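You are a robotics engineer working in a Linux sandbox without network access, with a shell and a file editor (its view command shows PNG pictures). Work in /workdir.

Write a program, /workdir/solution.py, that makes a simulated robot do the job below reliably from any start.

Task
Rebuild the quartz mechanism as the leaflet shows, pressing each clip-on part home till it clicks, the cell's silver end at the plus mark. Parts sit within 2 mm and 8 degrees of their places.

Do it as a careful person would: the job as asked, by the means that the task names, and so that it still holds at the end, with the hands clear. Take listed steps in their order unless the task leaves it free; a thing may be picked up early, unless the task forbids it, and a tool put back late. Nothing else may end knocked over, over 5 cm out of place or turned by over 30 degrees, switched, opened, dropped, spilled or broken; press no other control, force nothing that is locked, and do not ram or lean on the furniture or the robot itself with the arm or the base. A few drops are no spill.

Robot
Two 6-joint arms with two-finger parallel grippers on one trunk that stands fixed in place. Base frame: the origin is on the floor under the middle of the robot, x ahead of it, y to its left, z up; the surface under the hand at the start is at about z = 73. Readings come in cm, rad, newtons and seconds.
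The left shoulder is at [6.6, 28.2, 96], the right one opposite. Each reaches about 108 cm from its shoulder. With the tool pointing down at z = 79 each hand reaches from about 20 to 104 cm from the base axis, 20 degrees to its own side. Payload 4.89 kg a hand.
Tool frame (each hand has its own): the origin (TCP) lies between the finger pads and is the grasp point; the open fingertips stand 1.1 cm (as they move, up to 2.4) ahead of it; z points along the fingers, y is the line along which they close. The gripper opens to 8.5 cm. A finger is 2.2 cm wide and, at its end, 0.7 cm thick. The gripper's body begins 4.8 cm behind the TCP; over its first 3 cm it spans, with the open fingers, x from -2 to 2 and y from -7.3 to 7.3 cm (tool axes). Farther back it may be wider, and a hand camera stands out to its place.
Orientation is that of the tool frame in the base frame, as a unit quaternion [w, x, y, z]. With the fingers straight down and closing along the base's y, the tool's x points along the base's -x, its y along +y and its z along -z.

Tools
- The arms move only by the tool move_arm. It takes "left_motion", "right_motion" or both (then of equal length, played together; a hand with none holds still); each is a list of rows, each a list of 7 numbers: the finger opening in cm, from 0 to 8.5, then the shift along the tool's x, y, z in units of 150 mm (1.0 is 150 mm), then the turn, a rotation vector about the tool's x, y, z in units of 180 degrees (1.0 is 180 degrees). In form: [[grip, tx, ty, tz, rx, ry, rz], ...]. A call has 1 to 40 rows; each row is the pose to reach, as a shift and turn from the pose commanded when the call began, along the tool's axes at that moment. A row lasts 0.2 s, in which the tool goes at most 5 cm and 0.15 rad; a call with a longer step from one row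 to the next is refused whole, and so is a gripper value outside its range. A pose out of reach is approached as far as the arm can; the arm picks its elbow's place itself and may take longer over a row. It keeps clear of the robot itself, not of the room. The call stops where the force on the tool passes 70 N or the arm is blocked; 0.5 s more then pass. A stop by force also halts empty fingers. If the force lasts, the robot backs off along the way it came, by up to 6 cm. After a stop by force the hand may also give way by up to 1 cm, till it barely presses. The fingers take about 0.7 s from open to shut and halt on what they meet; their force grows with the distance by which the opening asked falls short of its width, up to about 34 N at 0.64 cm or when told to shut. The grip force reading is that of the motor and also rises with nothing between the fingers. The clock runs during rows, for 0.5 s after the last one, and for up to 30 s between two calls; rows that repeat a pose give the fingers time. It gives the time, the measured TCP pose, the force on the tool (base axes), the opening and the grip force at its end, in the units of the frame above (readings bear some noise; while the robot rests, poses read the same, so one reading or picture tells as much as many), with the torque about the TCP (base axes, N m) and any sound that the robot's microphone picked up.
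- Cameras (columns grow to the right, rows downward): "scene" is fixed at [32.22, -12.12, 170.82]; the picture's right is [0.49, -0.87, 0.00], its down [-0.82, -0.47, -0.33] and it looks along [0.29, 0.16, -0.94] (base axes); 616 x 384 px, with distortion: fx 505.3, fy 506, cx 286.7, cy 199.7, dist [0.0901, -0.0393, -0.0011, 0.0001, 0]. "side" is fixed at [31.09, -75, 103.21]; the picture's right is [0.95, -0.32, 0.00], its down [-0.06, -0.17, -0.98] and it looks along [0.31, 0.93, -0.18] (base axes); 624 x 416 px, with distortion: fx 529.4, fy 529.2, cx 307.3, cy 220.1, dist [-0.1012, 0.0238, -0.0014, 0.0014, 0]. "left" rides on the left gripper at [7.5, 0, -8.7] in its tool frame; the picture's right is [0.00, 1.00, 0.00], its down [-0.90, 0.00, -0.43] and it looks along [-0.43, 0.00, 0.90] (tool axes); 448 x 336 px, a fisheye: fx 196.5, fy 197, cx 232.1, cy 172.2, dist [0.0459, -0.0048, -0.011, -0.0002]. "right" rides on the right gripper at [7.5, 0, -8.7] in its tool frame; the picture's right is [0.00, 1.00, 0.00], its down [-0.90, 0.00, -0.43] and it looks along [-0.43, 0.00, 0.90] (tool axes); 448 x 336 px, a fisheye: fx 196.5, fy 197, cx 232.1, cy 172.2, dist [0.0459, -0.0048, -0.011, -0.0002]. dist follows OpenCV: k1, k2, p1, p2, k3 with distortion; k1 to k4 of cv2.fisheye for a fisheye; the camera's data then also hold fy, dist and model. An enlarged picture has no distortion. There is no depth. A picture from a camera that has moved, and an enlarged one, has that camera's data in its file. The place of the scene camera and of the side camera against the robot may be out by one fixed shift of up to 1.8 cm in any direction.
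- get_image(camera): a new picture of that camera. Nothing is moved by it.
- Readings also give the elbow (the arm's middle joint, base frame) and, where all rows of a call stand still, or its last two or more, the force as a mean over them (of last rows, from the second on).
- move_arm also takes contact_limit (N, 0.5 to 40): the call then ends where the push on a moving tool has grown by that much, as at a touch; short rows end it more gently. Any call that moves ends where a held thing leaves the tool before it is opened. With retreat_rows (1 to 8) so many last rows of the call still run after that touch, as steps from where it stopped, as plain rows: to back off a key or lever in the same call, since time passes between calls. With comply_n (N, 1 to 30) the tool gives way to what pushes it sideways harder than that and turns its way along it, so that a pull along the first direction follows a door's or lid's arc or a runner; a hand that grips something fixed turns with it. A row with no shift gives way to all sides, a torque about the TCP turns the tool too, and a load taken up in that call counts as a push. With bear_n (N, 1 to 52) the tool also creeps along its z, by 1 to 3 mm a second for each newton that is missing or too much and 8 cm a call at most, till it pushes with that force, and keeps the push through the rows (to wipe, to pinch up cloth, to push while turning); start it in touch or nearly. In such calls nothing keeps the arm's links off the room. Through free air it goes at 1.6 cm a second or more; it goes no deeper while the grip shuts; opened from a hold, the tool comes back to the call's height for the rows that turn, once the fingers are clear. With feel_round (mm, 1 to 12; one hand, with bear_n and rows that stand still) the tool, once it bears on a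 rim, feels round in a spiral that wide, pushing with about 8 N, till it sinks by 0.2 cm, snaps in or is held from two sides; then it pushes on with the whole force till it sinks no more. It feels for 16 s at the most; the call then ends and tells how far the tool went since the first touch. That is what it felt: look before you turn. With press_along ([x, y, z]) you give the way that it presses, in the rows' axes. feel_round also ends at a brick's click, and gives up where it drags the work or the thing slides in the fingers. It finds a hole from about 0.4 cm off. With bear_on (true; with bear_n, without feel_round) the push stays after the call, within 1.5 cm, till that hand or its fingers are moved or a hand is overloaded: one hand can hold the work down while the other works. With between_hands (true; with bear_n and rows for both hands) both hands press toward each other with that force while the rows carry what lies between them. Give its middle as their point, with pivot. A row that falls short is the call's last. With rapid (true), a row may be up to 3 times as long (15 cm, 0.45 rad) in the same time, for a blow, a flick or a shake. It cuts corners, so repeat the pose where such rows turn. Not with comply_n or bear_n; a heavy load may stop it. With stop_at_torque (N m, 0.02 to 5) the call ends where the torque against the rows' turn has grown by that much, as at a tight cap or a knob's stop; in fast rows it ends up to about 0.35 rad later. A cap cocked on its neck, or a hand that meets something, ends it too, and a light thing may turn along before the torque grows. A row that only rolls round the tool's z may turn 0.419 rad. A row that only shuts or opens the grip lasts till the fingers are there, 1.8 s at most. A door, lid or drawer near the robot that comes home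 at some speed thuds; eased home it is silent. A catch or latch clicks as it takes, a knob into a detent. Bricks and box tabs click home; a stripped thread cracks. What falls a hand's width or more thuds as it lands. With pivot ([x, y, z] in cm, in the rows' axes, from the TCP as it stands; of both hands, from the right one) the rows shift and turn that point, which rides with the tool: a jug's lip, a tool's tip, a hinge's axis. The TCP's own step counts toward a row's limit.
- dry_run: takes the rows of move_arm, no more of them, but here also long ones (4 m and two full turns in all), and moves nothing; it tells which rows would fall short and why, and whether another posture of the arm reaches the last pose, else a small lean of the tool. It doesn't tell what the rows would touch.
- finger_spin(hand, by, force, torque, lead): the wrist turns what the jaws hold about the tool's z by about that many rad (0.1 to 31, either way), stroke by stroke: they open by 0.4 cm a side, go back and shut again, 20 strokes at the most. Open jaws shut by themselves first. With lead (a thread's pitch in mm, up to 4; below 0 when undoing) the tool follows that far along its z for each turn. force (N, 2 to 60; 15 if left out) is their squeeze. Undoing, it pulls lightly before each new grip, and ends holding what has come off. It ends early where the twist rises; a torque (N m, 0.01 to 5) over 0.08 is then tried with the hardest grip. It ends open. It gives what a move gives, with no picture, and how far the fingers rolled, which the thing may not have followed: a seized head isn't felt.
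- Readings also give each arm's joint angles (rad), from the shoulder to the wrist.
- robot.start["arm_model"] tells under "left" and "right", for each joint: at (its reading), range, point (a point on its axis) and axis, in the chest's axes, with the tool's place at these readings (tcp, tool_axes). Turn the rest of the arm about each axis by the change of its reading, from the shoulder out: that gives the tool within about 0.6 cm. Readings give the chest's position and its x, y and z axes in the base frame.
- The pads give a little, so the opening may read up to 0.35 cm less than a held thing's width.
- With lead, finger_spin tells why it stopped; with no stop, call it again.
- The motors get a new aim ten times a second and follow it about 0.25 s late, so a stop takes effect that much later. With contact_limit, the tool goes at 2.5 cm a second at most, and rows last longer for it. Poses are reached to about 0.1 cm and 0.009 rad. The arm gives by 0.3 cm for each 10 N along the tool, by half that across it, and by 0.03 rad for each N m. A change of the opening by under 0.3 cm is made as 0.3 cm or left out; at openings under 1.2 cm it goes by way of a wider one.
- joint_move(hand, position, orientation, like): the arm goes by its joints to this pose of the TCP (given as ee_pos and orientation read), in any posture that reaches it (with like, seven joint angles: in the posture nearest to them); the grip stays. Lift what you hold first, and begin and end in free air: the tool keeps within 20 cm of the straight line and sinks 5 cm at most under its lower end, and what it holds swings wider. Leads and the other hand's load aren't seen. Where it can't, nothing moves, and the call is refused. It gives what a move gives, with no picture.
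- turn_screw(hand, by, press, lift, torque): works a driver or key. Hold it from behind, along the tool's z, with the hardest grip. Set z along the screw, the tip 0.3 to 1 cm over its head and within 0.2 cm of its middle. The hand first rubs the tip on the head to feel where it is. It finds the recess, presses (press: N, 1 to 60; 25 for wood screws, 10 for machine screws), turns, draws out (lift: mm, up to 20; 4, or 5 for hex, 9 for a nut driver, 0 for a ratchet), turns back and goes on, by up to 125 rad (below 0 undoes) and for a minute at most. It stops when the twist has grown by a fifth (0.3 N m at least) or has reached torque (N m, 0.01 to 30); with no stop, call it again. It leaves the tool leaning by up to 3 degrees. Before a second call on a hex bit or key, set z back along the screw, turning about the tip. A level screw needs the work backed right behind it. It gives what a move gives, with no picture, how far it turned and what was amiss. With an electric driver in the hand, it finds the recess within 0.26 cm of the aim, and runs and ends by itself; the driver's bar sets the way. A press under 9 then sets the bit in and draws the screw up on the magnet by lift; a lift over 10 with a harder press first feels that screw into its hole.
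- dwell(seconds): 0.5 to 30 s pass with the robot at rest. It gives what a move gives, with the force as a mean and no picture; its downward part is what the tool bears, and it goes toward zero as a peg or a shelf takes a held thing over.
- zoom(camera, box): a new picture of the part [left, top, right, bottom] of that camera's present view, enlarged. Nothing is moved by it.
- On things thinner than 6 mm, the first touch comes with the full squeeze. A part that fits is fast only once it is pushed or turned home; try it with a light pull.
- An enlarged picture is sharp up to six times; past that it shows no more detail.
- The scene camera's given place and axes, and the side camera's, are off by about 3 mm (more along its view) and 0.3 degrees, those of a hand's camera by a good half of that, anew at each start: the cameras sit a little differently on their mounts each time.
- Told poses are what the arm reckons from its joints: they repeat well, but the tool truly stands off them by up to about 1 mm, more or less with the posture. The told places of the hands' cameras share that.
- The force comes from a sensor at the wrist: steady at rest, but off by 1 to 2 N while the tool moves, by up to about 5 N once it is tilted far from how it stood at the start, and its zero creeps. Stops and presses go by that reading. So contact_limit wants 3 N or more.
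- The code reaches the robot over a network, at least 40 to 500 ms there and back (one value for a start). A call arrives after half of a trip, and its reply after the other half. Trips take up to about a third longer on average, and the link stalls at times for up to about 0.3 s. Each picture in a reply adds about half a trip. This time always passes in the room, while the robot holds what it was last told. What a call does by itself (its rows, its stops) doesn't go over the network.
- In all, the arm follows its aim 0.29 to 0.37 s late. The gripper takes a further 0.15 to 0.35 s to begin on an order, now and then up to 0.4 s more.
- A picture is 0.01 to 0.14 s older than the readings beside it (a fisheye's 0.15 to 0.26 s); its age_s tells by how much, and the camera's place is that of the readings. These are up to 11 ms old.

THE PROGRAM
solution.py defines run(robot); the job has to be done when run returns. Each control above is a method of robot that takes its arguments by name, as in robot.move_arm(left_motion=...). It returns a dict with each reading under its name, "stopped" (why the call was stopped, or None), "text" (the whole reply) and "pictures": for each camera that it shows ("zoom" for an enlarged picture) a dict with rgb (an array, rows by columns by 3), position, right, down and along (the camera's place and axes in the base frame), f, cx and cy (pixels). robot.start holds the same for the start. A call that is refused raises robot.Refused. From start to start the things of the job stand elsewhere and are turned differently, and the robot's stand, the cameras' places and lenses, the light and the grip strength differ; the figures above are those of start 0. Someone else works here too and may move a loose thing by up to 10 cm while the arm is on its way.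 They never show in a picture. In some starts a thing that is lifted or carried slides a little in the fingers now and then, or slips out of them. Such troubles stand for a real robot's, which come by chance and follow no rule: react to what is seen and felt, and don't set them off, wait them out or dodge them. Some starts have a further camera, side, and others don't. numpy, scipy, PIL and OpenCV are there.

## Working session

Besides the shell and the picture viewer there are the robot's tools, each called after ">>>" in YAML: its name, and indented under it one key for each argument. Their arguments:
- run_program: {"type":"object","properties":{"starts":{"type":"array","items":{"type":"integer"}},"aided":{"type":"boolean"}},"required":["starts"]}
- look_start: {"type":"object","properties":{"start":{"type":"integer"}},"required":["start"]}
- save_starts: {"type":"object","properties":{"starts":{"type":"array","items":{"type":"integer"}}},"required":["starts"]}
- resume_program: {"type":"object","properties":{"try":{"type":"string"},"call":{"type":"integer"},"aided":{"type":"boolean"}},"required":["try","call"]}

Start 0 reads:
clock: 0.0
left_ee_pos: [55.01, 30.78, 103.17]
left_orientation: [0.001, -0.001, 1.0, 0.0]
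left_contact_force: [0.0, 0.0, 0.0]
left_moment: [0.0, 0.0, 0.0]
left_finger_gap: 8.53
left_gripper_force: 0.1
left_joint angles: [-0.045, 0.019, 0.0, 1.84, 1.861, 1.571, -0.044]
left_elbow: [6.9, 41.29, 138.5]
right_ee_pos: [59.66, -18.59, 105.96]
right_orientation: [0.0, 0.0, 1.0, 0.0]
right_contact_force: [0.0, 0.0, 0.0]
right_moment: [0.0, 0.0, 0.0]
right_finger_gap: 8.53
right_gripper_force: 0.1
right_joint angles: [0.18, 0.201, 0.0, 1.562, 1.763, 1.571, 0.18]
right_elbow: [14.2, -39.79, 137.61]
chest position: [-0.01, 0.01, 95.99]
chest axes: [[1.0, 0.0, 0.0], [0.0, 1.0, 0.0], [0.0, 0.0, 1.0]]
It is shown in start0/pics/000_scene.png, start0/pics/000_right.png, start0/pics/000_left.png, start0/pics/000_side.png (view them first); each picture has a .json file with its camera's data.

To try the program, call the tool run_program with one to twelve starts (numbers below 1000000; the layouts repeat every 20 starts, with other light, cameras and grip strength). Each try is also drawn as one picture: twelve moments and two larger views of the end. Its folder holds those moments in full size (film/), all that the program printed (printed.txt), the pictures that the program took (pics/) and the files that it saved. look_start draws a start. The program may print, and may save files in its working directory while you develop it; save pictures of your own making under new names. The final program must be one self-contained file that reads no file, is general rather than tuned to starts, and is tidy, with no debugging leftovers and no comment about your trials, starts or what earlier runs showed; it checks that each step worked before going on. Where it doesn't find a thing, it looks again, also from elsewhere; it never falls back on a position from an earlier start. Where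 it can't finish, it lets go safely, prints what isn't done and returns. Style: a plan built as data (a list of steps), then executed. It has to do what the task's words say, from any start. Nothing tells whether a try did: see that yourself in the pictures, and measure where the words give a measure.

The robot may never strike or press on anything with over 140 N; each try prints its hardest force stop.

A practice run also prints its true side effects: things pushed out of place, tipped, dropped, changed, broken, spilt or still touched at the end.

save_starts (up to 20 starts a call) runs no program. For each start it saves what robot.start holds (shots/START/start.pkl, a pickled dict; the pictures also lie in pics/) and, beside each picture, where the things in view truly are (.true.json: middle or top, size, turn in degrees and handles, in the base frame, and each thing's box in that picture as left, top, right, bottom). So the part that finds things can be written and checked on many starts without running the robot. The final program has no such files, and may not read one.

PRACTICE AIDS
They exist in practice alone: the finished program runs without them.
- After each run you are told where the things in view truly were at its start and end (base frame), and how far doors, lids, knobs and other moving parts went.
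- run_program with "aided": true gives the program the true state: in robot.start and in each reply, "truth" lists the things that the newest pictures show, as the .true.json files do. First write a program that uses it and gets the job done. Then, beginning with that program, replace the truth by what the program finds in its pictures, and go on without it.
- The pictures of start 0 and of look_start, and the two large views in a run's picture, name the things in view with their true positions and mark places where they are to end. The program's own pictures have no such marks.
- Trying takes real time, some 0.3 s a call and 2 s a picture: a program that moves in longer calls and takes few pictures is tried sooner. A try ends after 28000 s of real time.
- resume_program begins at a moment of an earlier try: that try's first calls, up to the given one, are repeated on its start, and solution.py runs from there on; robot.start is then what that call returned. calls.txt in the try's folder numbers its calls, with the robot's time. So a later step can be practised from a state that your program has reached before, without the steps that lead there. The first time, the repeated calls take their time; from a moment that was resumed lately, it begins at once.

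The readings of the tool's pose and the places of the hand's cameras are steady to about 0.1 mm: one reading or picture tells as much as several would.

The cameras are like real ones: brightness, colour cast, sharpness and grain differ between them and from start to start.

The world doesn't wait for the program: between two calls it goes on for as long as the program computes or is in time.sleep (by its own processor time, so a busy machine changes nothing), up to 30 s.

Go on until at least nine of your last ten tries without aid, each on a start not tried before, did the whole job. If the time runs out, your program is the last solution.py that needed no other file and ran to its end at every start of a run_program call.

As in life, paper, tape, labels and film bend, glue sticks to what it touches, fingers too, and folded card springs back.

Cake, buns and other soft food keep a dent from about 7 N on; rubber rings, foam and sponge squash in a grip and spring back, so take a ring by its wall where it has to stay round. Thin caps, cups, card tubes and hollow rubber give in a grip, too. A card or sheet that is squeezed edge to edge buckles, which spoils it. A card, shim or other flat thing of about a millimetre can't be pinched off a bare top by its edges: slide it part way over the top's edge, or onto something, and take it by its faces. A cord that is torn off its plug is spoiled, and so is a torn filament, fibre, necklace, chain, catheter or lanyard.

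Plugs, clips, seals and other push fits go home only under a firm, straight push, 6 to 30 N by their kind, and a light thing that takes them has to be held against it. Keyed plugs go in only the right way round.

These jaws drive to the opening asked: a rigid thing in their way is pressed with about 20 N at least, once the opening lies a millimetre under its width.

```bash
cd /workdir; ls -laR . | head -50; for f in start0/pics/*.json; do echo $f; cat $f; echo; done; nproc; free -g; python3 -V; pip list 2>/dev/null
```

```text
.:
total 16
drwxr-xr-x  4 agent agent 4096 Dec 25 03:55 .
drwxr-xr-x 22 root  root  4096 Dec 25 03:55 ..
drwxr-xr-x  2 agent agent 4096 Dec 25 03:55 pics
drwxr-xr-x  3 agent agent 4096 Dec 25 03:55 start0

./pics:
total 8
drwxr-xr-x 2 agent agent 4096 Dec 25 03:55 .
drwxr-xr-x 4 agent agent 4096 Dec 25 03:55 ..

./start0:
total 12
drwxr-xr-x 3 agent agent 4096 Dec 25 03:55 .
drwxr-xr-x 4 agent agent 4096 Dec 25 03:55 ..
drwxr-xr-x 2 agent agent 4096 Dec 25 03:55 pics

./start0/pics:
total 1236
drwxr-xr-x 2 agent agent   4096 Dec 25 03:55 .
drwxr-xr-x 3 agent agent   4096 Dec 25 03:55 ..
-rw-r--r-- 1 agent agent    270 Jan  1  1970 000_left.json
-rw-r--r-- 1 agent agent 208666 Jan  1  1970 000_left.png
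-rw-r--r-- 1 agent agent    270 Jan  1  1970 000_right.json
-rw-r--r-- 1 agent agent 241237 Jan  1  1970 000_right.png
-rw-r--r-- 1 agent agent    274 Jan  1  1970 000_scene.json
-rw-r--r-- 1 agent agent 379048 Jan  1  1970 000_scene.png
-rw-r--r-- 1 agent agent    273 Jan  1  1970 000_side.json
-rw-r--r-- 1 agent agent 408169 Jan  1  1970 000_side.png
start0/pics/000_left.json
{"position": [47.52, 30.83, 111.85], "right": [-0.0021, 1.0, -0.0002], "down": [0.9023, 0.002, 0.4312], "along": [0.4312, 0.0008, -0.9023], "f": 196.5, "cx": 232.1, "cy": 172.2, "fy": 197.0, "dist": [0.0459, -0.0048, -0.011, -0.0002], "model": "fisheye", "age_s": 0.179}
start0/pics/000_right.json
{"position": [52.12, -18.6, 114.65], "right": [-0.0013, 1.0, 0.0002], "down": [0.9027, 0.0012, 0.4302], "along": [0.4302, 0.0007, -0.9027], "f": 196.5, "cx": 232.1, "cy": 172.2, "fy": 197.0, "dist": [0.0459, -0.0048, -0.011, -0.0002], "model": "fisheye", "age_s": 0.179}
start0/pics/000_scene.json
{"position": [32.22, -12.12, 170.82], "right": [0.4924, -0.8704, 0.0], "down": [-0.8222, -0.4652, -0.328], "along": [0.2854, 0.1615, -0.9447], "f": 505.3, "cx": 286.7, "cy": 199.7, "fy": 506.0, "dist": [0.0901, -0.0393, -0.0011, 0.0001, 0], "model": "radial", "age_s": 0.03}
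start0/pics/000_side.json
{"position": [31.09, -75.0, 103.21], "right": [0.9476, -0.3194, 0.0], "down": [-0.0587, -0.1741, -0.983], "along": [0.314, 0.9315, -0.1838], "f": 529.4, "cx": 307.3, "cy": 220.1, "fy": 529.2, "dist": [-0.1012, 0.0238, -0.0014, 0.0014, 0], "model": "radial", "age_s": 0.035}
2
               total        used        free      shared  buff/cache   available
Mem:               3           0           3           0           0           3
Swap:              0           0           0
Python 3.13.15
```

View /workdir/start0/pics/000_scene.png

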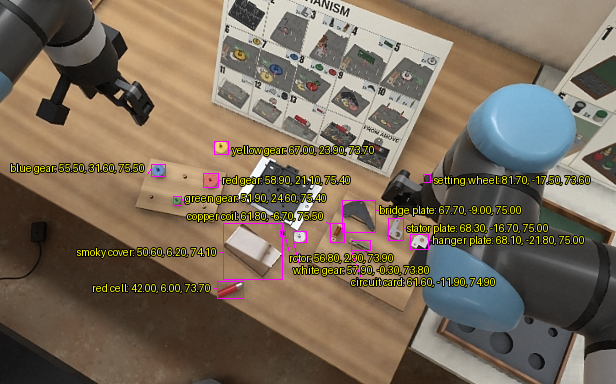

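View /workdir/start0/pics/000_right.png

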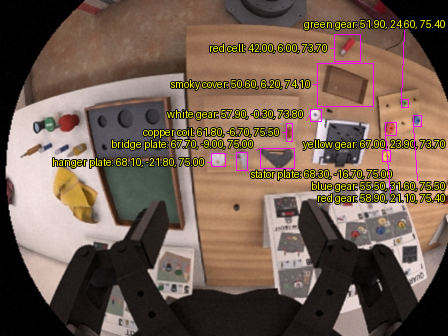

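View /workdir/start0/pics/000_left.png

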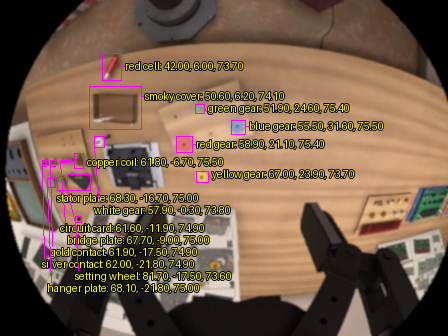

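View /workdir/start0/pics/000_side.png

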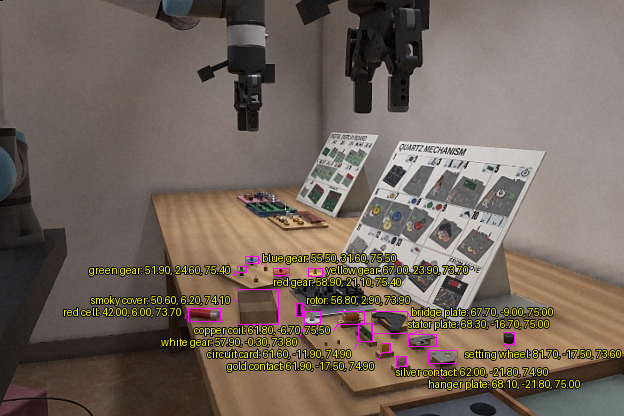

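>>> save_starts:
  starts: [0,1,2,3,4,5,6,7,8,9,10,11,12,13,14,15,16,17,18,19]

```text
shots/0: start.pkl, pics/000_scene.true.json, pics/000_right.true.json, pics/000_left.true.json, pics/000_side.true.json
shots/1: start.pkl, pics/000_scene.true.json, pics/000_right.true.json, pics/000_left.true.json, pics/000_side.true.json
shots/2: start.pkl, pics/000_scene.true.json, pics/000_right.true.json, pics/000_left.true.json, pics/000_side.true.json
shots/3: start.pkl, pics/000_scene.true.json, pics/000_right.true.json, pics/000_left.true.json, pics/000_side.true.json
shots/4: start.pkl, pics/000_scene.true.json, pics/000_right.true.json, pics/000_left.true.json, pics/000_side.true.json
shots/5: start.pkl, pics/000_scene.true.json, pics/000_right.true.json, pics/000_left.true.json, pics/000_side.true.json
shots/6: start.pkl, pics/000_scene.true.json, pics/000_right.true.json, pics/000_left.true.json, pics/000_side.true.json
shots/7: start.pkl, pics/000_scene.true.json, pics/000_right.true.json, pics/000_left.true.json, pics/000_side.true.json
shots/8: start.pkl, pics/000_scene.true.json, pics/000_right.true.json, pics/000_left.true.json, pics/000_side.true.json
shots/9: start.pkl, pics/000_scene.true.json, pics/000_right.true.json, pics/000_left.true.json, pics/000_side.true.json
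shots/10: start.pkl, pics/000_scene.true.json, pics/000_right.true.json, pics/000_left.true.json, pics/000_side.true.json
shots/11: start.pkl, pics/000_scene.true.json, pics/000_right.true.json, pics/000_left.true.json, pics/000_side.true.json
shots/12: start.pkl, pics/000_scene.true.json, pics/000_right.true.json, pics/000_left.true.json, pics/000_side.true.json
shots/13: start.pkl, pics/000_scene.true.json, pics/000_right.true.json, pics/000_left.true.json, pics/000_side.true.json
shots/14: start.pkl, pics/000_scene.true.json, pics/000_right.true.json, pics/000_left.true.json, pics/000_side.true.json
shots/15: start.pkl, pics/000_scene.true.json, pics/000_right.true.json, pics/000_left.true.json, pics/000_side.true.json
shots/16: start.pkl, pics/000_scene.true.json, pics/000_right.true.json, pics/000_left.true.json, pics/000_side.true.json
shots/17: start.pkl, pics/000_scene.true.json, pics/000_right.true.json, pics/000_left.true.json, pics/000_side.true.json
shots/18: start.pkl, pics/000_scene.true.json, pics/000_right.true.json, pics/000_left.true.json, pics/000_side.true.json
shots/19: start.pkl, pics/000_scene.true.json, pics/000_right.true.json, pics/000_left.true.json, pics/000_side.true.json
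```

```bash
cd /workdir; mkdir -p v; python3 -c "
import pickle, numpy as np, cv2
from PIL import Image
ims=[]
for s in range(20):
    d=pickle.load(open(f'shots/{s}/start.pkl','rb'))
    print(s, list(d['pictures']), d['left_ee_pos'], d['right_ee_pos'], d['chest position'], d['pictures']['scene']['position'], [ (k,p['rgb'].shape, p['f'],p['model']) for k,p in d['pictures'].items()])
    im=d['pictures']['scene']['rgb']
    im=cv2.resize(im,(616,384)).copy()
    cv2.putText(im,str(s),(5,25),0,1,(255,255,0),2)
    ims.append(im)
for k in range(0,20,6):
    g=ims[k:k+6]
    while len(g)<6: g.append(np.zeros_like(ims[0]))
    Image.fromarray(np.vstack([np.hstack(g[i:i+3]) for i in (0,3)])).save(f'v/scenes{k}.png')
"
python3 -c "
import json,glob
for s in range(20):
    T={}
    for f in glob.glob(f'/workdir/shots/{s}/pics/*.true.json'):
        for t in json.load(open(f))['things']: T[t['name']]=t
    print(s,len(T))
    if s<4:
      for n,t in T.items(): print('   ',n,t['centre'],t['size'],t['yaw'],t['tilt'],t['foot_top_z'],[k for k in t if k not in ('name','centre','size','yaw','tilt','foot_top_z','box')])
"
```

```text
0 ['scene', 'right', 'left', 'side'] [55.01, 30.78, 103.17] [59.66, -18.59, 105.96] [-0.01, 0.01, 95.99] [ 32.22 -12.12 170.82] [('scene', (384, 616, 3), 505.3, 'radial'), ('right', (336, 448, 3), 196.5, 'fisheye'), ('left', (336, 448, 3), 196.5, 'fisheye'), ('side', (416, 624, 3), 529.4, 'radial')]
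1 ['scene', 'right', 'left', 'side'] [70.0, 32.81, 104.62] [64.86, -25.75, 104.62] [0.0, -0.01, 96.01] [ 92.32 -19.18 157.95] [('scene', (384, 616, 3), 380.8, 'radial'), ('right', (336, 448, 3), 196.5, 'fisheye'), ('left', (336, 448, 3), 196.5, 'fisheye'), ('side', (416, 624, 3), 466.0, 'radial')]
2 ['scene', 'right', 'left', 'side'] [53.66, 16.07, 101.91] [63.75, -31.81, 103.33] [-0.0, 0.01, 96.01] [ 90.54 -30.33 152.01] [('scene', (384, 616, 3), 456.9, 'radial'), ('right', (336, 448, 3), 196.5, 'fisheye'), ('left', (336, 448, 3), 196.5, 'fisheye'), ('side', (416, 624, 3), 529.4, 'radial')]
3 ['scene', 'right', 'left', 'side'] [51.97, 21.02, 106.67] [65.25, -42.16, 98.5] [-0.02, -0.02, 95.99] [ 17.38 -69.12 134.18] [('scene', (384, 616, 3), 530.0, 'radial'), ('right', (336, 448, 3), 196.5, 'fisheye'), ('left', (336, 448, 3), 196.5, 'fisheye'), ('side', (416, 624, 3), 528.7, 'radial')]
4 ['scene', 'right', 'left', 'side'] [53.65, 28.98, 107.53] [54.89, -11.23, 101.44] [-0.01, -0.01, 96.0] [ 20.67  -8.42 167.65] [('scene', (384, 616, 3), 466.0, 'radial'), ('right', (336, 448, 3), 196.5, 'fisheye'), ('left', (336, 448, 3), 196.5, 'fisheye'), ('side', (416, 624, 3), 475.9, 'radial')]
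5 ['scene', 'right', 'left', 'side'] [65.73, 36.86, 102.72] [62.58, -26.64, 106.36] [-0.0, -0.02, 96.0] [ 84.99  68.73 139.9 ] [('scene', (384, 616, 3), 451.7, 'radial'), ('right', (336, 448, 3), 196.5, 'fisheye'), ('left', (336, 448, 3), 196.5, 'fisheye'), ('side', (416, 624, 3), 529.4, 'radial')]
6 ['scene', 'right', 'left', 'side'] [66.24, 39.5, 107.65] [52.88, -18.59, 107.27] [0.01, 0.01, 95.99] [ 28.71   7.11 170.54] [('scene', (384, 616, 3), 525.0, 'radial'), ('right', (336, 448, 3), 196.5, 'fisheye'), ('left', (336, 448, 3), 196.5, 'fisheye'), ('side', (416, 624, 3), 523.4, 'radial')]
7 ['scene', 'right', 'left', 'side'] [62.29, 19.64, 101.13] [52.42, -19.88, 107.21] [-0.0, 0.01, 96.01] [ 52.43  23.56 171.54] [('scene', (384, 616, 3), 486.3, 'radial'), ('right', (336, 448, 3), 196.5, 'fisheye'), ('left', (336, 448, 3), 196.5, 'fisheye'), ('side', (416, 624, 3), 529.4, 'radial')]
8 ['scene', 'right', 'left', 'side'] [52.5, 19.6, 105.61] [55.39, -28.51, 107.18] [-0.01, -0.01, 96.02] [  9.9   59.03 147.13] [('scene', (384, 616, 3), 530.0, 'radial'), ('right', (336, 448, 3), 196.5, 'fisheye'), ('left', (336, 448, 3), 196.5, 'fisheye'), ('side', (416, 624, 3), 529.4, 'radial')]
9 ['scene', 'right', 'left', 'side'] [60.53, 33.86, 104.73] [55.22, -9.44, 98.38] [-0.03, -0.0, 96.01] [ 19.15  22.78 171.1 ] [('scene', (384, 616, 3), 500.2, 'radial'), ('right', (336, 448, 3), 196.5, 'fisheye'), ('left', (336, 448, 3), 196.5, 'fisheye'), ('side', (416, 624, 3), 517.6, 'radial')]
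10 ['scene', 'right', 'left', 'side'] [54.06, 14.82, 105.25] [57.51, -42.4, 104.45] [-0.0, -0.01, 95.98] [ 30.94 -10.05 168.74] [('scene', (384, 616, 3), 447.1, 'radial'), ('right', (336, 448, 3), 196.5, 'fisheye'), ('left', (336, 448, 3), 196.5, 'fisheye'), ('side', (416, 624, 3), 529.4, 'radial')]
11 ['scene', 'right', 'left', 'side'] [54.75, 25.46, 103.14] [71.38, -32.44, 99.68] [-0.0, 0.01, 96.0] [ 41.5   -9.82 174.4 ] [('scene', (384, 616, 3), 461.7, 'radial'), ('right', (336, 448, 3), 196.5, 'fisheye'), ('left', (336, 448, 3), 196.5, 'fisheye'), ('side', (416, 624, 3), 511.3, 'radial')]
12 ['scene', 'right', 'left', 'side'] [59.23, 21.47, 105.95] [66.09, -37.23, 98.6] [-0.01, 0.0, 96.0] [ 18.26 -12.12 171.82] [('scene', (384, 616, 3), 421.6, 'radial'), ('right', (336, 448, 3), 196.5, 'fisheye'), ('left', (336, 448, 3), 196.5, 'fisheye'), ('side', (416, 624, 3), 529.4, 'radial')]
13 ['scene', 'right', 'left', 'side'] [52.43, 19.87, 102.04] [61.92, -21.27, 106.89] [0.01, 0.01, 95.99] [  2.87  61.72 137.33] [('scene', (384, 616, 3), 503.1, 'radial'), ('right', (336, 448, 3), 196.5, 'fisheye'), ('left', (336, 448, 3), 196.5, 'fisheye'), ('side', (416, 624, 3), 529.4, 'radial')]
14 ['scene', 'right', 'left', 'side'] [68.45, 39.04, 98.52] [54.83, -11.85, 102.12] [0.02, 0.01, 96.01] [ 24.34  25.89 171.26] [('scene', (384, 616, 3), 501.1, 'radial'), ('right', (336, 448, 3), 196.5, 'fisheye'), ('left', (336, 448, 3), 196.5, 'fisheye'), ('side', (416, 624, 3), 529.4, 'radial')]
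15 ['scene', 'right', 'left', 'side'] [61.71, 24.08, 100.42] [59.83, -33.84, 103.17] [-0.0, -0.01, 96.01] [ 32.89 -18.18 171.17] [('scene', (384, 616, 3), 479.7, 'radial'), ('right', (336, 448, 3), 196.5, 'fisheye'), ('left', (336, 448, 3), 196.5, 'fisheye'), ('side', (416, 624, 3), 529.4, 'radial')]
16 ['scene', 'right', 'left', 'side'] [59.31, 26.13, 100.49] [59.12, -18.7, 98.55] [-0.02, 0.0, 95.99] [ 54.78  -4.07 174.11] [('scene', (384, 616, 3), 481.6, 'radial'), ('right', (336, 448, 3), 196.5, 'fisheye'), ('left', (336, 448, 3), 196.5, 'fisheye'), ('side', (416, 624, 3), 529.4, 'radial')]
17 ['scene', 'right', 'left', 'side'] [54.08, 14.52, 106.04] [62.39, -41.3, 98.46] [0.01, -0.0, 96.0] [ 50.25 -15.23 174.74] [('scene', (384, 616, 3), 438.2, 'radial'), ('right', (336, 448, 3), 196.5, 'fisheye'), ('left', (336, 448, 3), 196.5, 'fisheye'), ('side', (416, 624, 3), 529.4, 'radial')]
18 ['scene', 'right', 'left', 'side'] [52.72, 19.0, 106.24] [54.16, -29.22, 102.14] [-0.01, 0.02, 96.0] [ 34.62  -6.18 168.23] [('scene', (384, 616, 3), 468.0, 'radial'), ('right', (336, 448, 3), 196.5, 'fisheye'), ('left', (336, 448, 3), 196.5, 'fisheye'), ('side', (416, 624, 3), 529.4, 'radial')]
19 ['scene', 'right', 'left', 'side'] [55.59, 35.42, 104.35] [54.29, -13.9, 101.65] [-0.01, 0.0, 95.99] [ 18.88  -2.71 168.89] [('scene', (384, 616, 3), 483.5, 'radial'), ('right', (336, 448, 3), 196.5, 'fisheye'), ('left', (336, 448, 3), 196.5, 'fisheye'), ('side', (416, 624, 3), 528.3, 'radial')]
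0 16
    stator plate [68.3, -16.7, 75.0] [2.4, 3.8, 0.2] -89.0 0 [74.9, 75.1] []
    copper coil [61.8, -6.7, 75.5] [1.0, 3.8, 1.2] -89.0 0 [74.9, 76.1] []
    rotor [56.8, 2.9, 73.9] [0.9, 0.9, 1.9] -164.0 0 [73.0, 74.9] []
    white gear [57.9, -0.3, 73.8] [2.3, 2.3, 1.6] 29.0 0 [73.0, 74.6] []
    yellow gear [67.0, 23.9, 73.7] [2.7, 2.7, 1.4] 88.0 0 [73.0, 74.4] []
    blue gear [55.5, 31.6, 75.5] [2.5, 2.5, 1.1] -72.0 0 [74.9, 76.0] []
    red gear [58.9, 21.1, 75.4] [2.9, 2.9, 0.9] -72.0 0 [74.9, 75.8] []
    green gear [51.9, 24.6, 75.4] [1.5, 1.5, 0.9] -72.0 0 [74.9, 75.8] []
    circuit card [61.6, -11.9, 74.9] [3.8, 0.5, 1.9] -89.0 5 [74.0, 75.9] []
    bridge plate [67.7, -9.0, 75.0] [7.6, 4.7, 0.3] -89.0 0 [74.9, 75.2] []
    gold contact [61.9, -17.5, 74.9] [0.2, 1.2, 1.8] -89.0 5 [74.0, 75.8] []
    silver contact [62.0, -21.8, 74.9] [0.2, 1.2, 1.8] -89.0 5 [74.0, 75.8] []
    smoky cover [50.6, 6.2, 74.1] [10.1, 5.9, 2.2] -99.0 0 [73.0, 75.2] []
    setting wheel [81.7, -17.5, 73.6] [1.5, 1.5, 1.2] 29.0 0 [73.0, 74.1] []
    hanger plate [68.1, -21.8, 75.0] [3.0, 3.0, 0.2] -89.0 0 [74.9, 75.0] []
    red cell [42.0, 6.0, 73.7] [5.0, 1.4, 1.4] -36.0 0 [73.0, 74.4] []
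1 16
    stator plate [59.0, -20.3, 75.0] [2.4, 3.8, 0.2] -83.0 0 [74.9, 75.1] []
    copper coil [51.4, -11.0, 75.5] [1.0, 3.8, 1.2] -83.0 0 [74.9, 76.1] []
    rotor [34.6, -2.2, 73.9] [0.9, 0.9, 1.9] 129.0 0 [73.0, 74.9] []
    white gear [38.4, 17.0, 73.8] [2.3, 2.3, 1.6] 54.0 0 [73.0, 74.6] []
    yellow gear [58.3, 18.9, 73.7] [2.7, 2.7, 1.4] 177.0 0 [73.0, 74.4] []
    blue gear [52.4, 28.8, 75.5] [2.5, 2.5, 1.1] -90.0 0 [74.9, 76.0] []
    red gear [52.4, 17.8, 75.4] [2.9, 2.9, 0.9] -90.0 0 [74.9, 75.8] []
    green gear [46.8, 23.3, 75.4] [1.5, 1.5, 0.9] -90.0 0 [74.9, 75.8] []
    circuit card [51.8, -16.2, 74.9] [3.8, 0.5, 1.9] -83.0 5 [74.0, 75.9] []
    bridge plate [57.6, -12.7, 75.0] [7.6, 4.7, 0.3] -83.0 0 [74.9, 75.2] []
    gold contact [52.7, -21.8, 74.9] [0.2, 1.2, 1.8] -83.0 5 [74.0, 75.8] []
    silver contact [53.2, -26.0, 74.9] [0.2, 1.2, 1.8] -83.0 5 [74.0, 75.8] []
    smoky cover [42.3, 37.5, 74.1] [10.1, 5.9, 2.2] 173.0 0 [73.0, 75.2] []
    setting wheel [36.7, -26.9, 73.6] [1.5, 1.5, 1.2] -72.0 0 [73.0, 74.1] []
    hanger plate [59.3, -25.4, 75.0] [3.0, 3.0, 0.2] -83.0 0 [74.9, 75.0] []
    red cell [35.7, -10.0, 73.7] [5.0, 1.4, 1.4] -31.0 0 [73.0, 74.4] []
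2 16
    stator plate [53.0, -21.4, 75.0] [2.4, 3.8, 0.2] -89.0 0 [74.9, 75.1] []
    copper coil [46.4, -11.4, 75.5] [1.0, 3.8, 1.2] -89.0 0 [74.9, 76.1] []
    rotor [44.8, -3.9, 73.9] [0.9, 0.9, 1.9] -10.0 0 [73.0, 74.9] []
    white gear [37.0, 10.5, 73.8] [2.3, 2.3, 1.6] -54.0 0 [73.0, 74.6] []
    yellow gear [60.9, 26.9, 73.7] [2.7, 2.7, 1.4] -63.0 0 [73.0, 74.4] []
    blue gear [46.6, 29.5, 75.5] [2.5, 2.5, 1.1] -91.0 0 [74.9, 76.0] []
    red gear [46.5, 18.5, 75.4] [2.9, 2.9, 0.9] -91.0 0 [74.9, 75.8] []
    green gear [41.0, 24.0, 75.4] [1.5, 1.5, 0.9] -91.0 0 [74.9, 75.8] []
    circuit card [46.2, -16.6, 74.9] [3.8, 0.5, 1.9] -89.0 5 [74.0, 75.9] []
    bridge plate [52.4, -13.7, 75.0] [7.6, 4.7, 0.3] -89.0 0 [74.9, 75.2] []
    gold contact [46.6, -22.2, 74.9] [0.2, 1.2, 1.8] -89.0 5 [74.0, 75.8] []
    silver contact [46.7, -26.5, 74.9] [0.2, 1.2, 1.8] -89.0 5 [74.0, 75.8] []
    smoky cover [34.7, -1.8, 74.1] [10.1, 5.9, 2.2] -90.0 0 [73.0, 75.2] []
    setting wheel [59.9, -8.2, 73.6] [1.5, 1.5, 1.2] 77.0 0 [73.0, 74.1] []
    hanger plate [52.8, -26.5, 75.0] [3.0, 3.0, 0.2] -89.0 0 [74.9, 75.0] []
    red cell [33.8, -20.8, 73.7] [5.0, 1.4, 1.4] -44.0 0 [73.0, 74.4] []
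3 16
    stator plate [71.8, -19.5, 75.0] [2.4, 3.8, 0.2] -101.0 0 [74.9, 75.1] []
    copper coil [67.4, -8.4, 75.5] [1.0, 3.8, 1.2] -101.0 0 [74.9, 76.1] []
    rotor [53.1, 20.8, 73.9] [0.9, 0.9, 1.9] 33.0 0 [73.0, 74.9] []
    white gear [74.7, 2.7, 73.8] [2.3, 2.3, 1.6] -53.0 0 [73.0, 74.6] []
    yellow gear [68.2, 26.7, 73.7] [2.7, 2.7, 1.4] 118.0 0 [73.0, 74.4] []
    blue gear [62.4, 28.8, 75.5] [2.5, 2.5, 1.1] -90.0 0 [74.9, 76.0] []
    red gear [62.4, 17.8, 75.4] [2.9, 2.9, 0.9] -90.0 0 [74.9, 75.8] []
    green gear [56.8, 23.3, 75.4] [1.5, 1.5, 0.9] -90.0 0 [74.9, 75.8] []
    circuit card [66.2, -13.4, 74.9] [3.8, 0.5, 1.9] -101.0 5 [74.0, 75.9] []
    bridge plate [72.8, -11.8, 75.0] [7.6, 4.7, 0.3] -101.0 0 [74.9, 75.2] []
    gold contact [65.4, -19.0, 74.9] [0.2, 1.2, 1.8] -101.0 5 [74.0, 75.8] []
    silver contact [64.6, -23.2, 74.9] [0.2, 1.2, 1.8] -101.0 5 [74.0, 75.8] []
    smoky cover [47.7, -10.4, 74.1] [10.1, 5.9, 2.2] 177.0 0 [73.0, 75.2] []
    setting wheel [44.5, 9.7, 73.6] [1.5, 1.5, 1.2] -17.0 0 [73.0, 74.1] []
    hanger plate [70.6, -24.4, 75.0] [3.0, 3.0, 0.2] -101.0 0 [74.9, 75.0] []
    red cell [61.9, -27.5, 74.3] [5.0, 1.4, 1.4] 91.0 13 [73.0, 75.5] []
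4 16
5 16
6 16
7 16
8 16
9 16
10 16
11 16
12 16
13 16
14 16
15 16
16 16
17 16
18 16
19 16
```

View /workdir/v/scenes0.png

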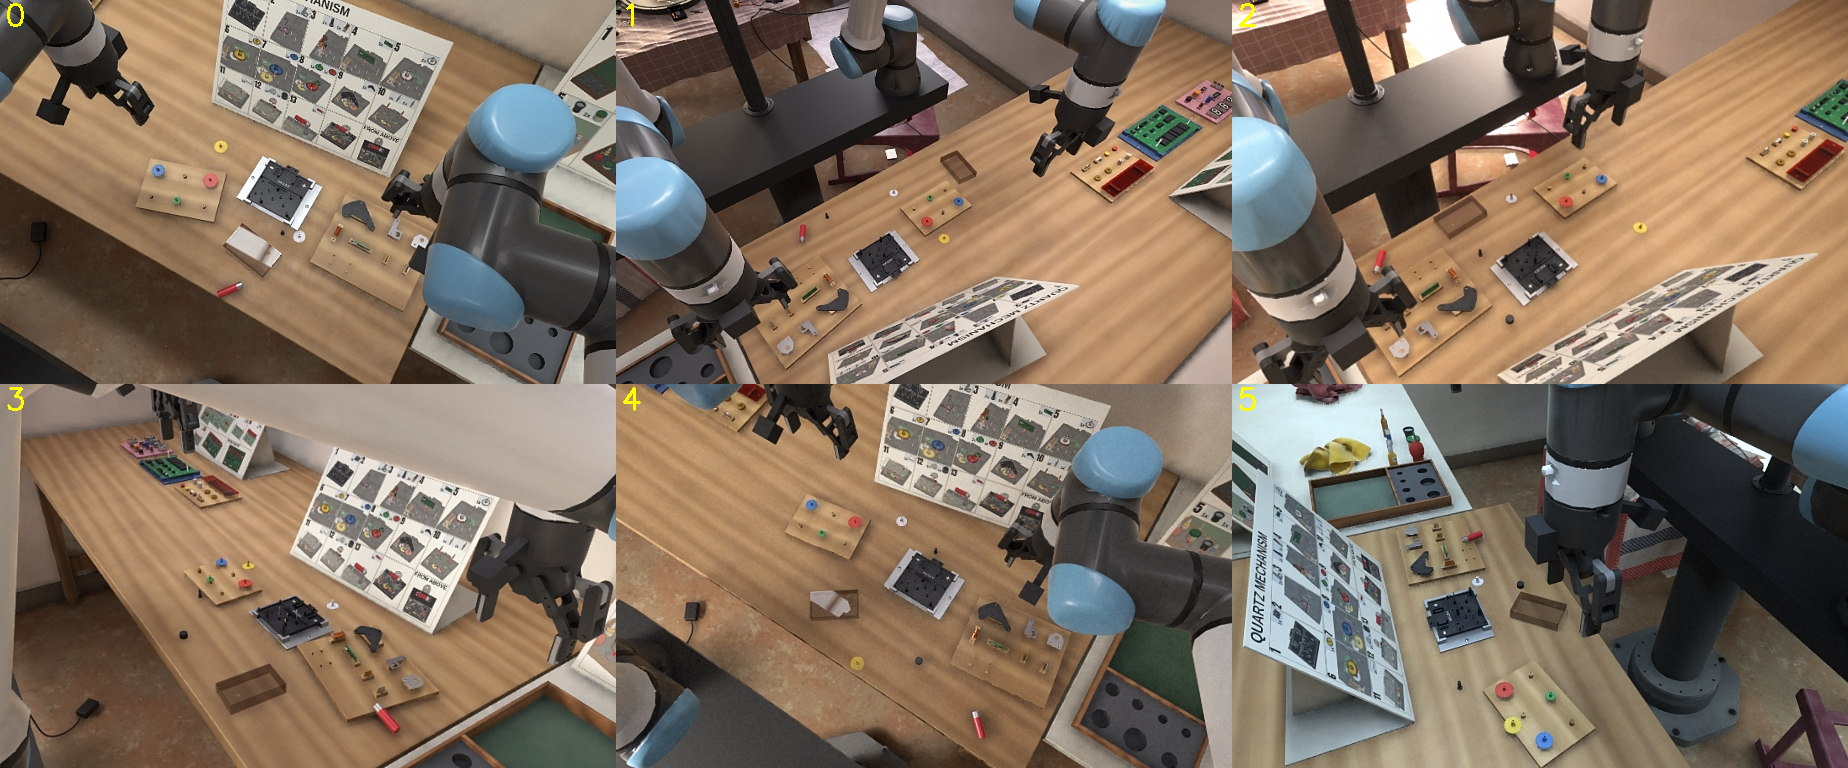

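View /workdir/v/scenes6.png

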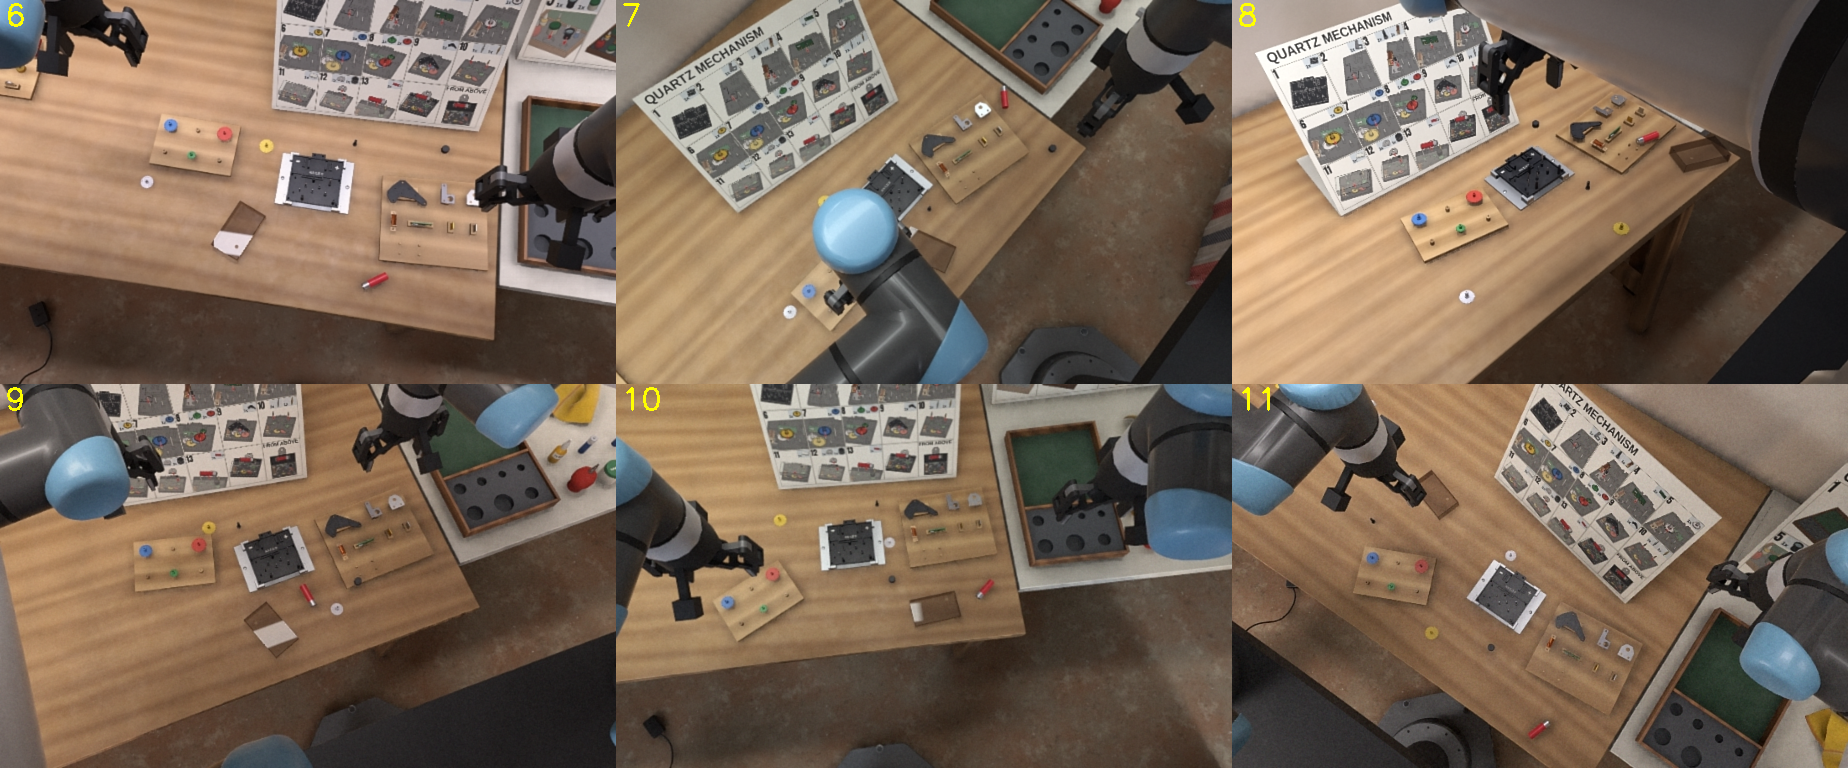

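View /workdir/v/scenes12.png

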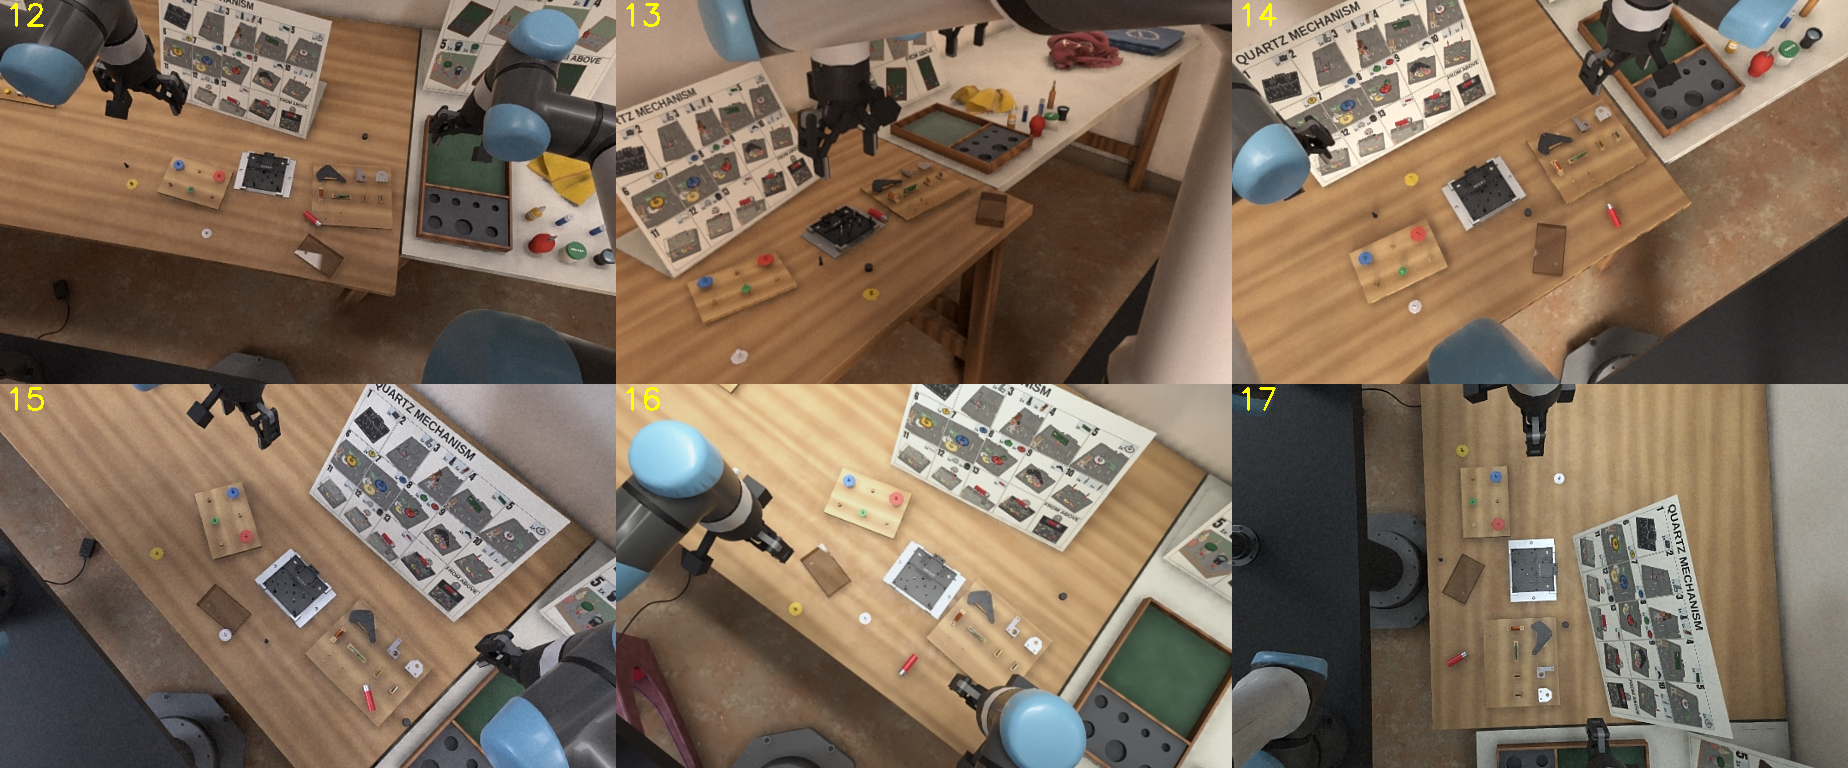

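```bash
cd /workdir; cat > base.py <<'EOF'
import numpy as np, cv2, pickle
from scipy.spatial.transform import Rotation as Rot

def quat_R(q):
    return Rot.from_quat([q[1], q[2], q[3], q[0]]).as_matrix()
def Rz(a):
    c, s = np.cos(a), np.sin(a); return np.array([[c, -s, 0], [s, c, 0], [0, 0, 1.]])
def Ry(a):
    c, s = np.cos(a), np.sin(a); return np.array([[c, 0, s], [0, 1, 0], [-s, 0, c]])
DOWN = np.diag([-1., 1, -1])
class Arm:
    def __init__(s, robot, side):
        s.r, s.side = robot, side
        st = robot.start
        s.p = np.array(st[side + '_ee_pos'], float); s.R = quat_R(st[side + '_orientation']); s.g = 8.5
        s.last = st
    def rows(s, p, R, g, step=4.0, ang=0.14):
        d = s.R.T @ (p - s.p); rv = Rot.from_matrix(s.R.T @ R).as_rotvec()
        n = max(1, int(np.ceil(max(np.linalg.norm(d) / step, np.linalg.norm(rv) / ang))))
        return [[g, *(d * k / n / 15), *(rv * k / n / np.pi)] for k in range(1, n + 1)]
    def go(s, p, R=None, g=None, step=4.0, hold=0, **kw):
        p = np.array(p, float); R = s.R if R is None else R; g = s.g if g is None else g
        rows = s.rows(p, R, g, step); rows += [rows[-1]] * hold
        rep = s.r.move_arm(**{s.side + '_motion': [[float(v) for v in r] for r in rows]}, **kw)
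        s.p, s.R, s.g, s.last = p, R, g, rep
        return rep
CAM = np.array([7.5, 0, -8.7]); ALONG = np.array([-0.431, 0, 0.902])
def project(c, P):
    P = np.atleast_2d(P) - c['position']
    x, y, z = P @ c['right'], P @ c['down'], P @ c['along']
    f, fy = c['f'], c.get('fy', c['f']); k = c.get('dist')
    if c.get('model') == 'fisheye':
        r = np.hypot(x, y) + 1e-12; t = np.arctan2(r, z)
        td = t * (1 + k[0] * t**2 + k[1] * t**4 + k[2] * t**6 + k[3] * t**8)
        u, v = x / r * td, y / r * td
    else:
        u, v = x / z, y / z
        if c.get('model') == 'radial':
            r2 = u * u + v * v; q = 1 + k[0] * r2 + k[1] * r2**2 + k[4] * r2**3
            u, v = u * q + 2 * k[2] * u * v + k[3] * (r2 + 2 * u * u), v * q + k[2] * (r2 + 2 * v * v) + 2 * k[3] * u * v
    return np.stack([f * u + c['cx'], fy * v + c['cy']], -1)
EOF
cat base.py > solution.py; cat >> solution.py <<'EOF'
def run(robot):
    A = Arm(robot, 'right'); L = Arm(robot, 'left')
    print(robot.start.get('truth'))
    # look at the leaflet
    R = Ry(-0.45) @ DOWN
    rep = A.go([62, -3, 106], R)
    print(rep['text']); print({k: list(v) for k, v in rep['pictures'].items()})
    rep = robot.get_image(camera='right'); print(rep['text'])
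    for j in range(3):
        for i in range(3):
            x0, y0 = 92 + 95 * i, 50 + 70 * j
            rep = robot.zoom(camera='right', box=[x0, y0, x0 + 100, y0 + 75])
    print(rep['text']); print({k: {a: (b.shape if a == 'rgb' else b) for a, b in v.items()} for k, v in rep['pictures'].items()})
    rep = robot.zoom(camera='right', box=[0, 0, 448, 336])
    print(rep['text']); print({k: {a: (b.shape if a == 'rgb' else b) for a, b in v.items()} for k, v in rep['pictures'].items()})
    rep = robot.zoom(camera='side', box=[340, 130, 550, 330])
    print(rep['text']); print({k: {a: (b.shape if a == 'rgb' else b) for a, b in v.items()} for k, v in rep['pictures'].items()})
EOF
```

```text
(no output)
```

>>> run_program:
  starts: [0]
  aided: true

```text
start 0: the program ran to its end; ended at 10 s after 13 calls; force stops 0; side effects: none; picture: runs/002_start0/film.png
truly, at the start (base frame, cm): stator plate middle [68.3, -16.7, 75.0], turned -89.0 degrees; copper coil middle [61.8, -6.7, 75.5], turned -89.0 degrees; rotor middle [56.8, 2.9, 73.9], turned -164.0 degrees; white gear middle [57.9, -0.3, 73.8], turned 29.0 degrees; yellow gear middle [67.0, 23.9, 73.7], turned 88.0 degrees; blue gear middle [55.5, 31.6, 75.5], turned -72.0 degrees; red gear middle [58.9, 21.1, 75.4], turned -72.0 degrees; green gear middle [51.9, 24.6, 75.4], turned -72.0 degrees; circuit card middle [61.6, -11.9, 74.9], turned -89.0 degrees; bridge plate middle [67.7, -9.0, 75.0], turned -89.0 degrees; gold contact middle [61.9, -17.5, 74.9], turned -89.0 degrees; silver contact middle [62.0, -21.8, 74.9], turned -89.0 degrees; smoky cover middle [50.6, 6.2, 74.1], turned -99.0 degrees; setting wheel middle [81.7, -17.5, 73.6], turned 29.0 degrees; hanger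 plate middle [68.1, -21.8, 75.0], turned -89.0 degrees; red cell middle [42.0, 6.0, 73.7], turned -36.0 degrees
truly, at the end (base frame, cm): stator plate middle [68.3, -16.7, 75.0], turned -89.0 degrees; copper coil middle [61.8, -6.7, 75.5], turned -89.0 degrees; rotor middle [56.8, 2.9, 73.9], turned -164.0 degrees; white gear middle [57.9, -0.3, 73.8], turned 29.0 degrees; yellow gear middle [67.0, 23.9, 73.7], turned 88.0 degrees; blue gear middle [55.5, 31.6, 75.5], turned -72.0 degrees; red gear middle [58.9, 21.1, 75.4], turned -72.0 degrees; green gear middle [51.9, 24.6, 75.4], turned -72.0 degrees; circuit card middle [61.6, -11.9, 74.9], turned -89.0 degrees; bridge plate middle [67.7, -9.0, 75.0], turned -89.0 degrees; gold contact middle [61.9, -17.5, 74.9], turned -89.0 degrees; silver contact middle [62.0, -21.8, 74.9], turned -89.0 degrees; smoky cover middle [50.6, 6.2, 74.1], turned -99.0 degrees; setting wheel middle [81.7, -17.5, 73.6], turned 29.0 degrees; hanger plate middle [68.1, -21.8, 75.0], turned -89.0 degrees; red cell middle [42.0, 6.0, 73.7], turned -36.0 degrees
], 'size': [0.2, 1.2, 1.8], 'yaw': -89.0, 'tilt': 5, 'foot_top_z': [74.0, 75.8]}, {'name': 'silver contact', 'centre': [62.0, -21.8, 74.9], 'size': [0.2, 1.2, 1.8], 'yaw': -89.0, 'tilt': 5, 'foot_top_z': [74.0, 75.8]}, {'name': 'smoky cover', 'centre': [50.6, 6.2, 74.1], 'size': [10.1, 5.9, 2.2], 'yaw': -99.0, 'tilt': 0, 'foot_top_z': [73.0, 75.2]}, {'name': 'setting wheel', 'centre': [81.7, -17.5, 73.6], 'size': [1.5, 1.5, 1.2], 'yaw': 29.0, 'tilt': 0, 'foot_top_z': [73.0, 74.1]}, {'name': 'hanger plate', 'centre': [68.1, -21.8, 75.0], 'size': [3.0, 3.0, 0.2], 'yaw': -89.0, 'tilt': 0, 'foot_top_z': [74.9, 75.0]}, {'name': 'red cell', 'centre': [42.0, 6.0, 73.7], 'size': [5.0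, 1.4, 1.4], 'yaw': -36.0, 'tilt': 0, 'foot_top_z': [73.0, 74.4]}]
clock: 1.8
left_ee_pos: [54.99, 30.79, 103.17]
left_orientation: [0.001, -0.001, 1.0, 0.0]
left_contact_force: [0.0, 0.0, 0.3]
left_moment: [0.0, 0.01, 0.0]
left_finger_gap: 8.53
left_gripper_force: 0.0
left_joint angles: [-0.045, 0.019, 0.0, 1.84, 1.861, 1.571, -0.044]
left_elbow: [6.9, 41.29, 138.5]
right_ee_pos: [61.97, -3.0, 106.01]
right_orientation: [0.221, 0.002, 0.975, 0.0]
right_contact_force: [-0.4, -0.3, 1.3]
right_moment: [0.06, 0.0, 0.05]
right_finger_gap: 8.53
right_gripper_force: 0.0
right_joint angles: [0.483, 0.291, 0.0, 1.611, 2.3, 1.773, 0.445]
right_elbow: [16.49, -35.7, 136.72]
right joints allow a turn about the tool's z of: [2.618, -3.491]
chest position: [-0.02, 0.02, 95.99]
chest axes: [[1.0, 0.0001, 0.0001], [-0.0001, 1.0, 0.0], [-0.0001, 0.0, 1.0]]
{}
taken
3.02 times; it has an f, cx and cy of its own
{'zoom': {'position': array([ 51.39,  -2.96, 110.58]), 'right': array([9.0e-04, 1.0e+00, 1.1e-03]), 'down': array([ 0.6289, -0.0014,  0.7775]), 'along': array([ 7.775e-01, -1.000e-04, -6.289e-01]), 'f': 593.8, 'cx': -154.3, 'cy': 10.4, 'age_s': 0.175, 'rgb': (448, 448, 3)}}
0.53 times; it has an f, cx and cy of its own
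{'zoom': {'position': array([ 51.39,  -2.96, 110.58]), 'right': array([9.0e-04, 1.0e+00, 1.1e-03]), 'down': array([ 0.6289, -0.0014,  0.7775]), 'along': array([ 7.775e-01, -1.000e-04, -6.289e-01]), 'f': 104.4, 'cx': 223.8, 'cy': 223.8, 'age_s': 0.198, 'rgb': (448, 448, 3)}}
2.02 times; it has an f, cx and cy of its own
{'zoom': {'position': array([ 31.09, -75.  , 103.21]), 'right': array([ 0.9476, -0.3194,  0.    ]), 'down': array([-0.0587, -0.1741, -0.983 ]), 'along': array([ 0.314 ,  0.9315, -0.1838]), 'f': 1069.3, 'cx': 27.8, 'cy': 185.7, 'age_s': 0.043, 'rgb': (414, 624, 3)}}
```

```bash
cd /workdir; ls -R runs/002_start0 | head -70; cat runs/002_start0/calls.txt; cat runs/002_start0/pics/003*.json
```

```text
runs/002_start0:
calls.txt
film
film.png
pics
printed.txt
solution.py

runs/002_start0/film:
00_0s.png
01_0s.png
02_0s.png
03_6s.png
04_6s.png
05_6s.png
06_6s.png
07_6s.png
08_6s.png
09_10s.png
10_10s.png
11_10s.png

runs/002_start0/pics:
000_left.json
000_left.png
000_right.json
000_right.png
000_scene.json
000_scene.png
000_side.json
000_side.png
002_right.json
002_right.png
003_zoom.json
003_zoom.png
004_zoom.json
004_zoom.png
005_zoom.json
005_zoom.png
006_zoom.json
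006_zoom.png
007_zoom.json
007_zoom.png
009_zoom.json
009_zoom.png
010_zoom.json
010_zoom.png
011_zoom.json
011_zoom.png
012_zoom.json
012_zoom.png
013_zoom.json
013_zoom.png
014_zoom.json
014_zoom.png
1 1.8 s move_arm
2 2.2 s get_image
3 2.9 s zoom
4 3.6 s zoom
5 4.3 s zoom
6 5.0 s zoom
7 5.7 s zoom
8 6.3 s zoom
9 7.0 s zoom
10 7.7 s zoom
11 8.4 s zoom
12 9.1 s zoom
13 9.8 s zoom
{"position": [51.38, -2.96, 110.58], "right": [0.0009, 1.0, 0.0011], "down": [0.6288, -0.0015, 0.7776], "along": [0.7776, 0.0, -0.6288], "f": 575.6, "cx": 568.7, "cy": 542.3, "age_s": 0.201}
```

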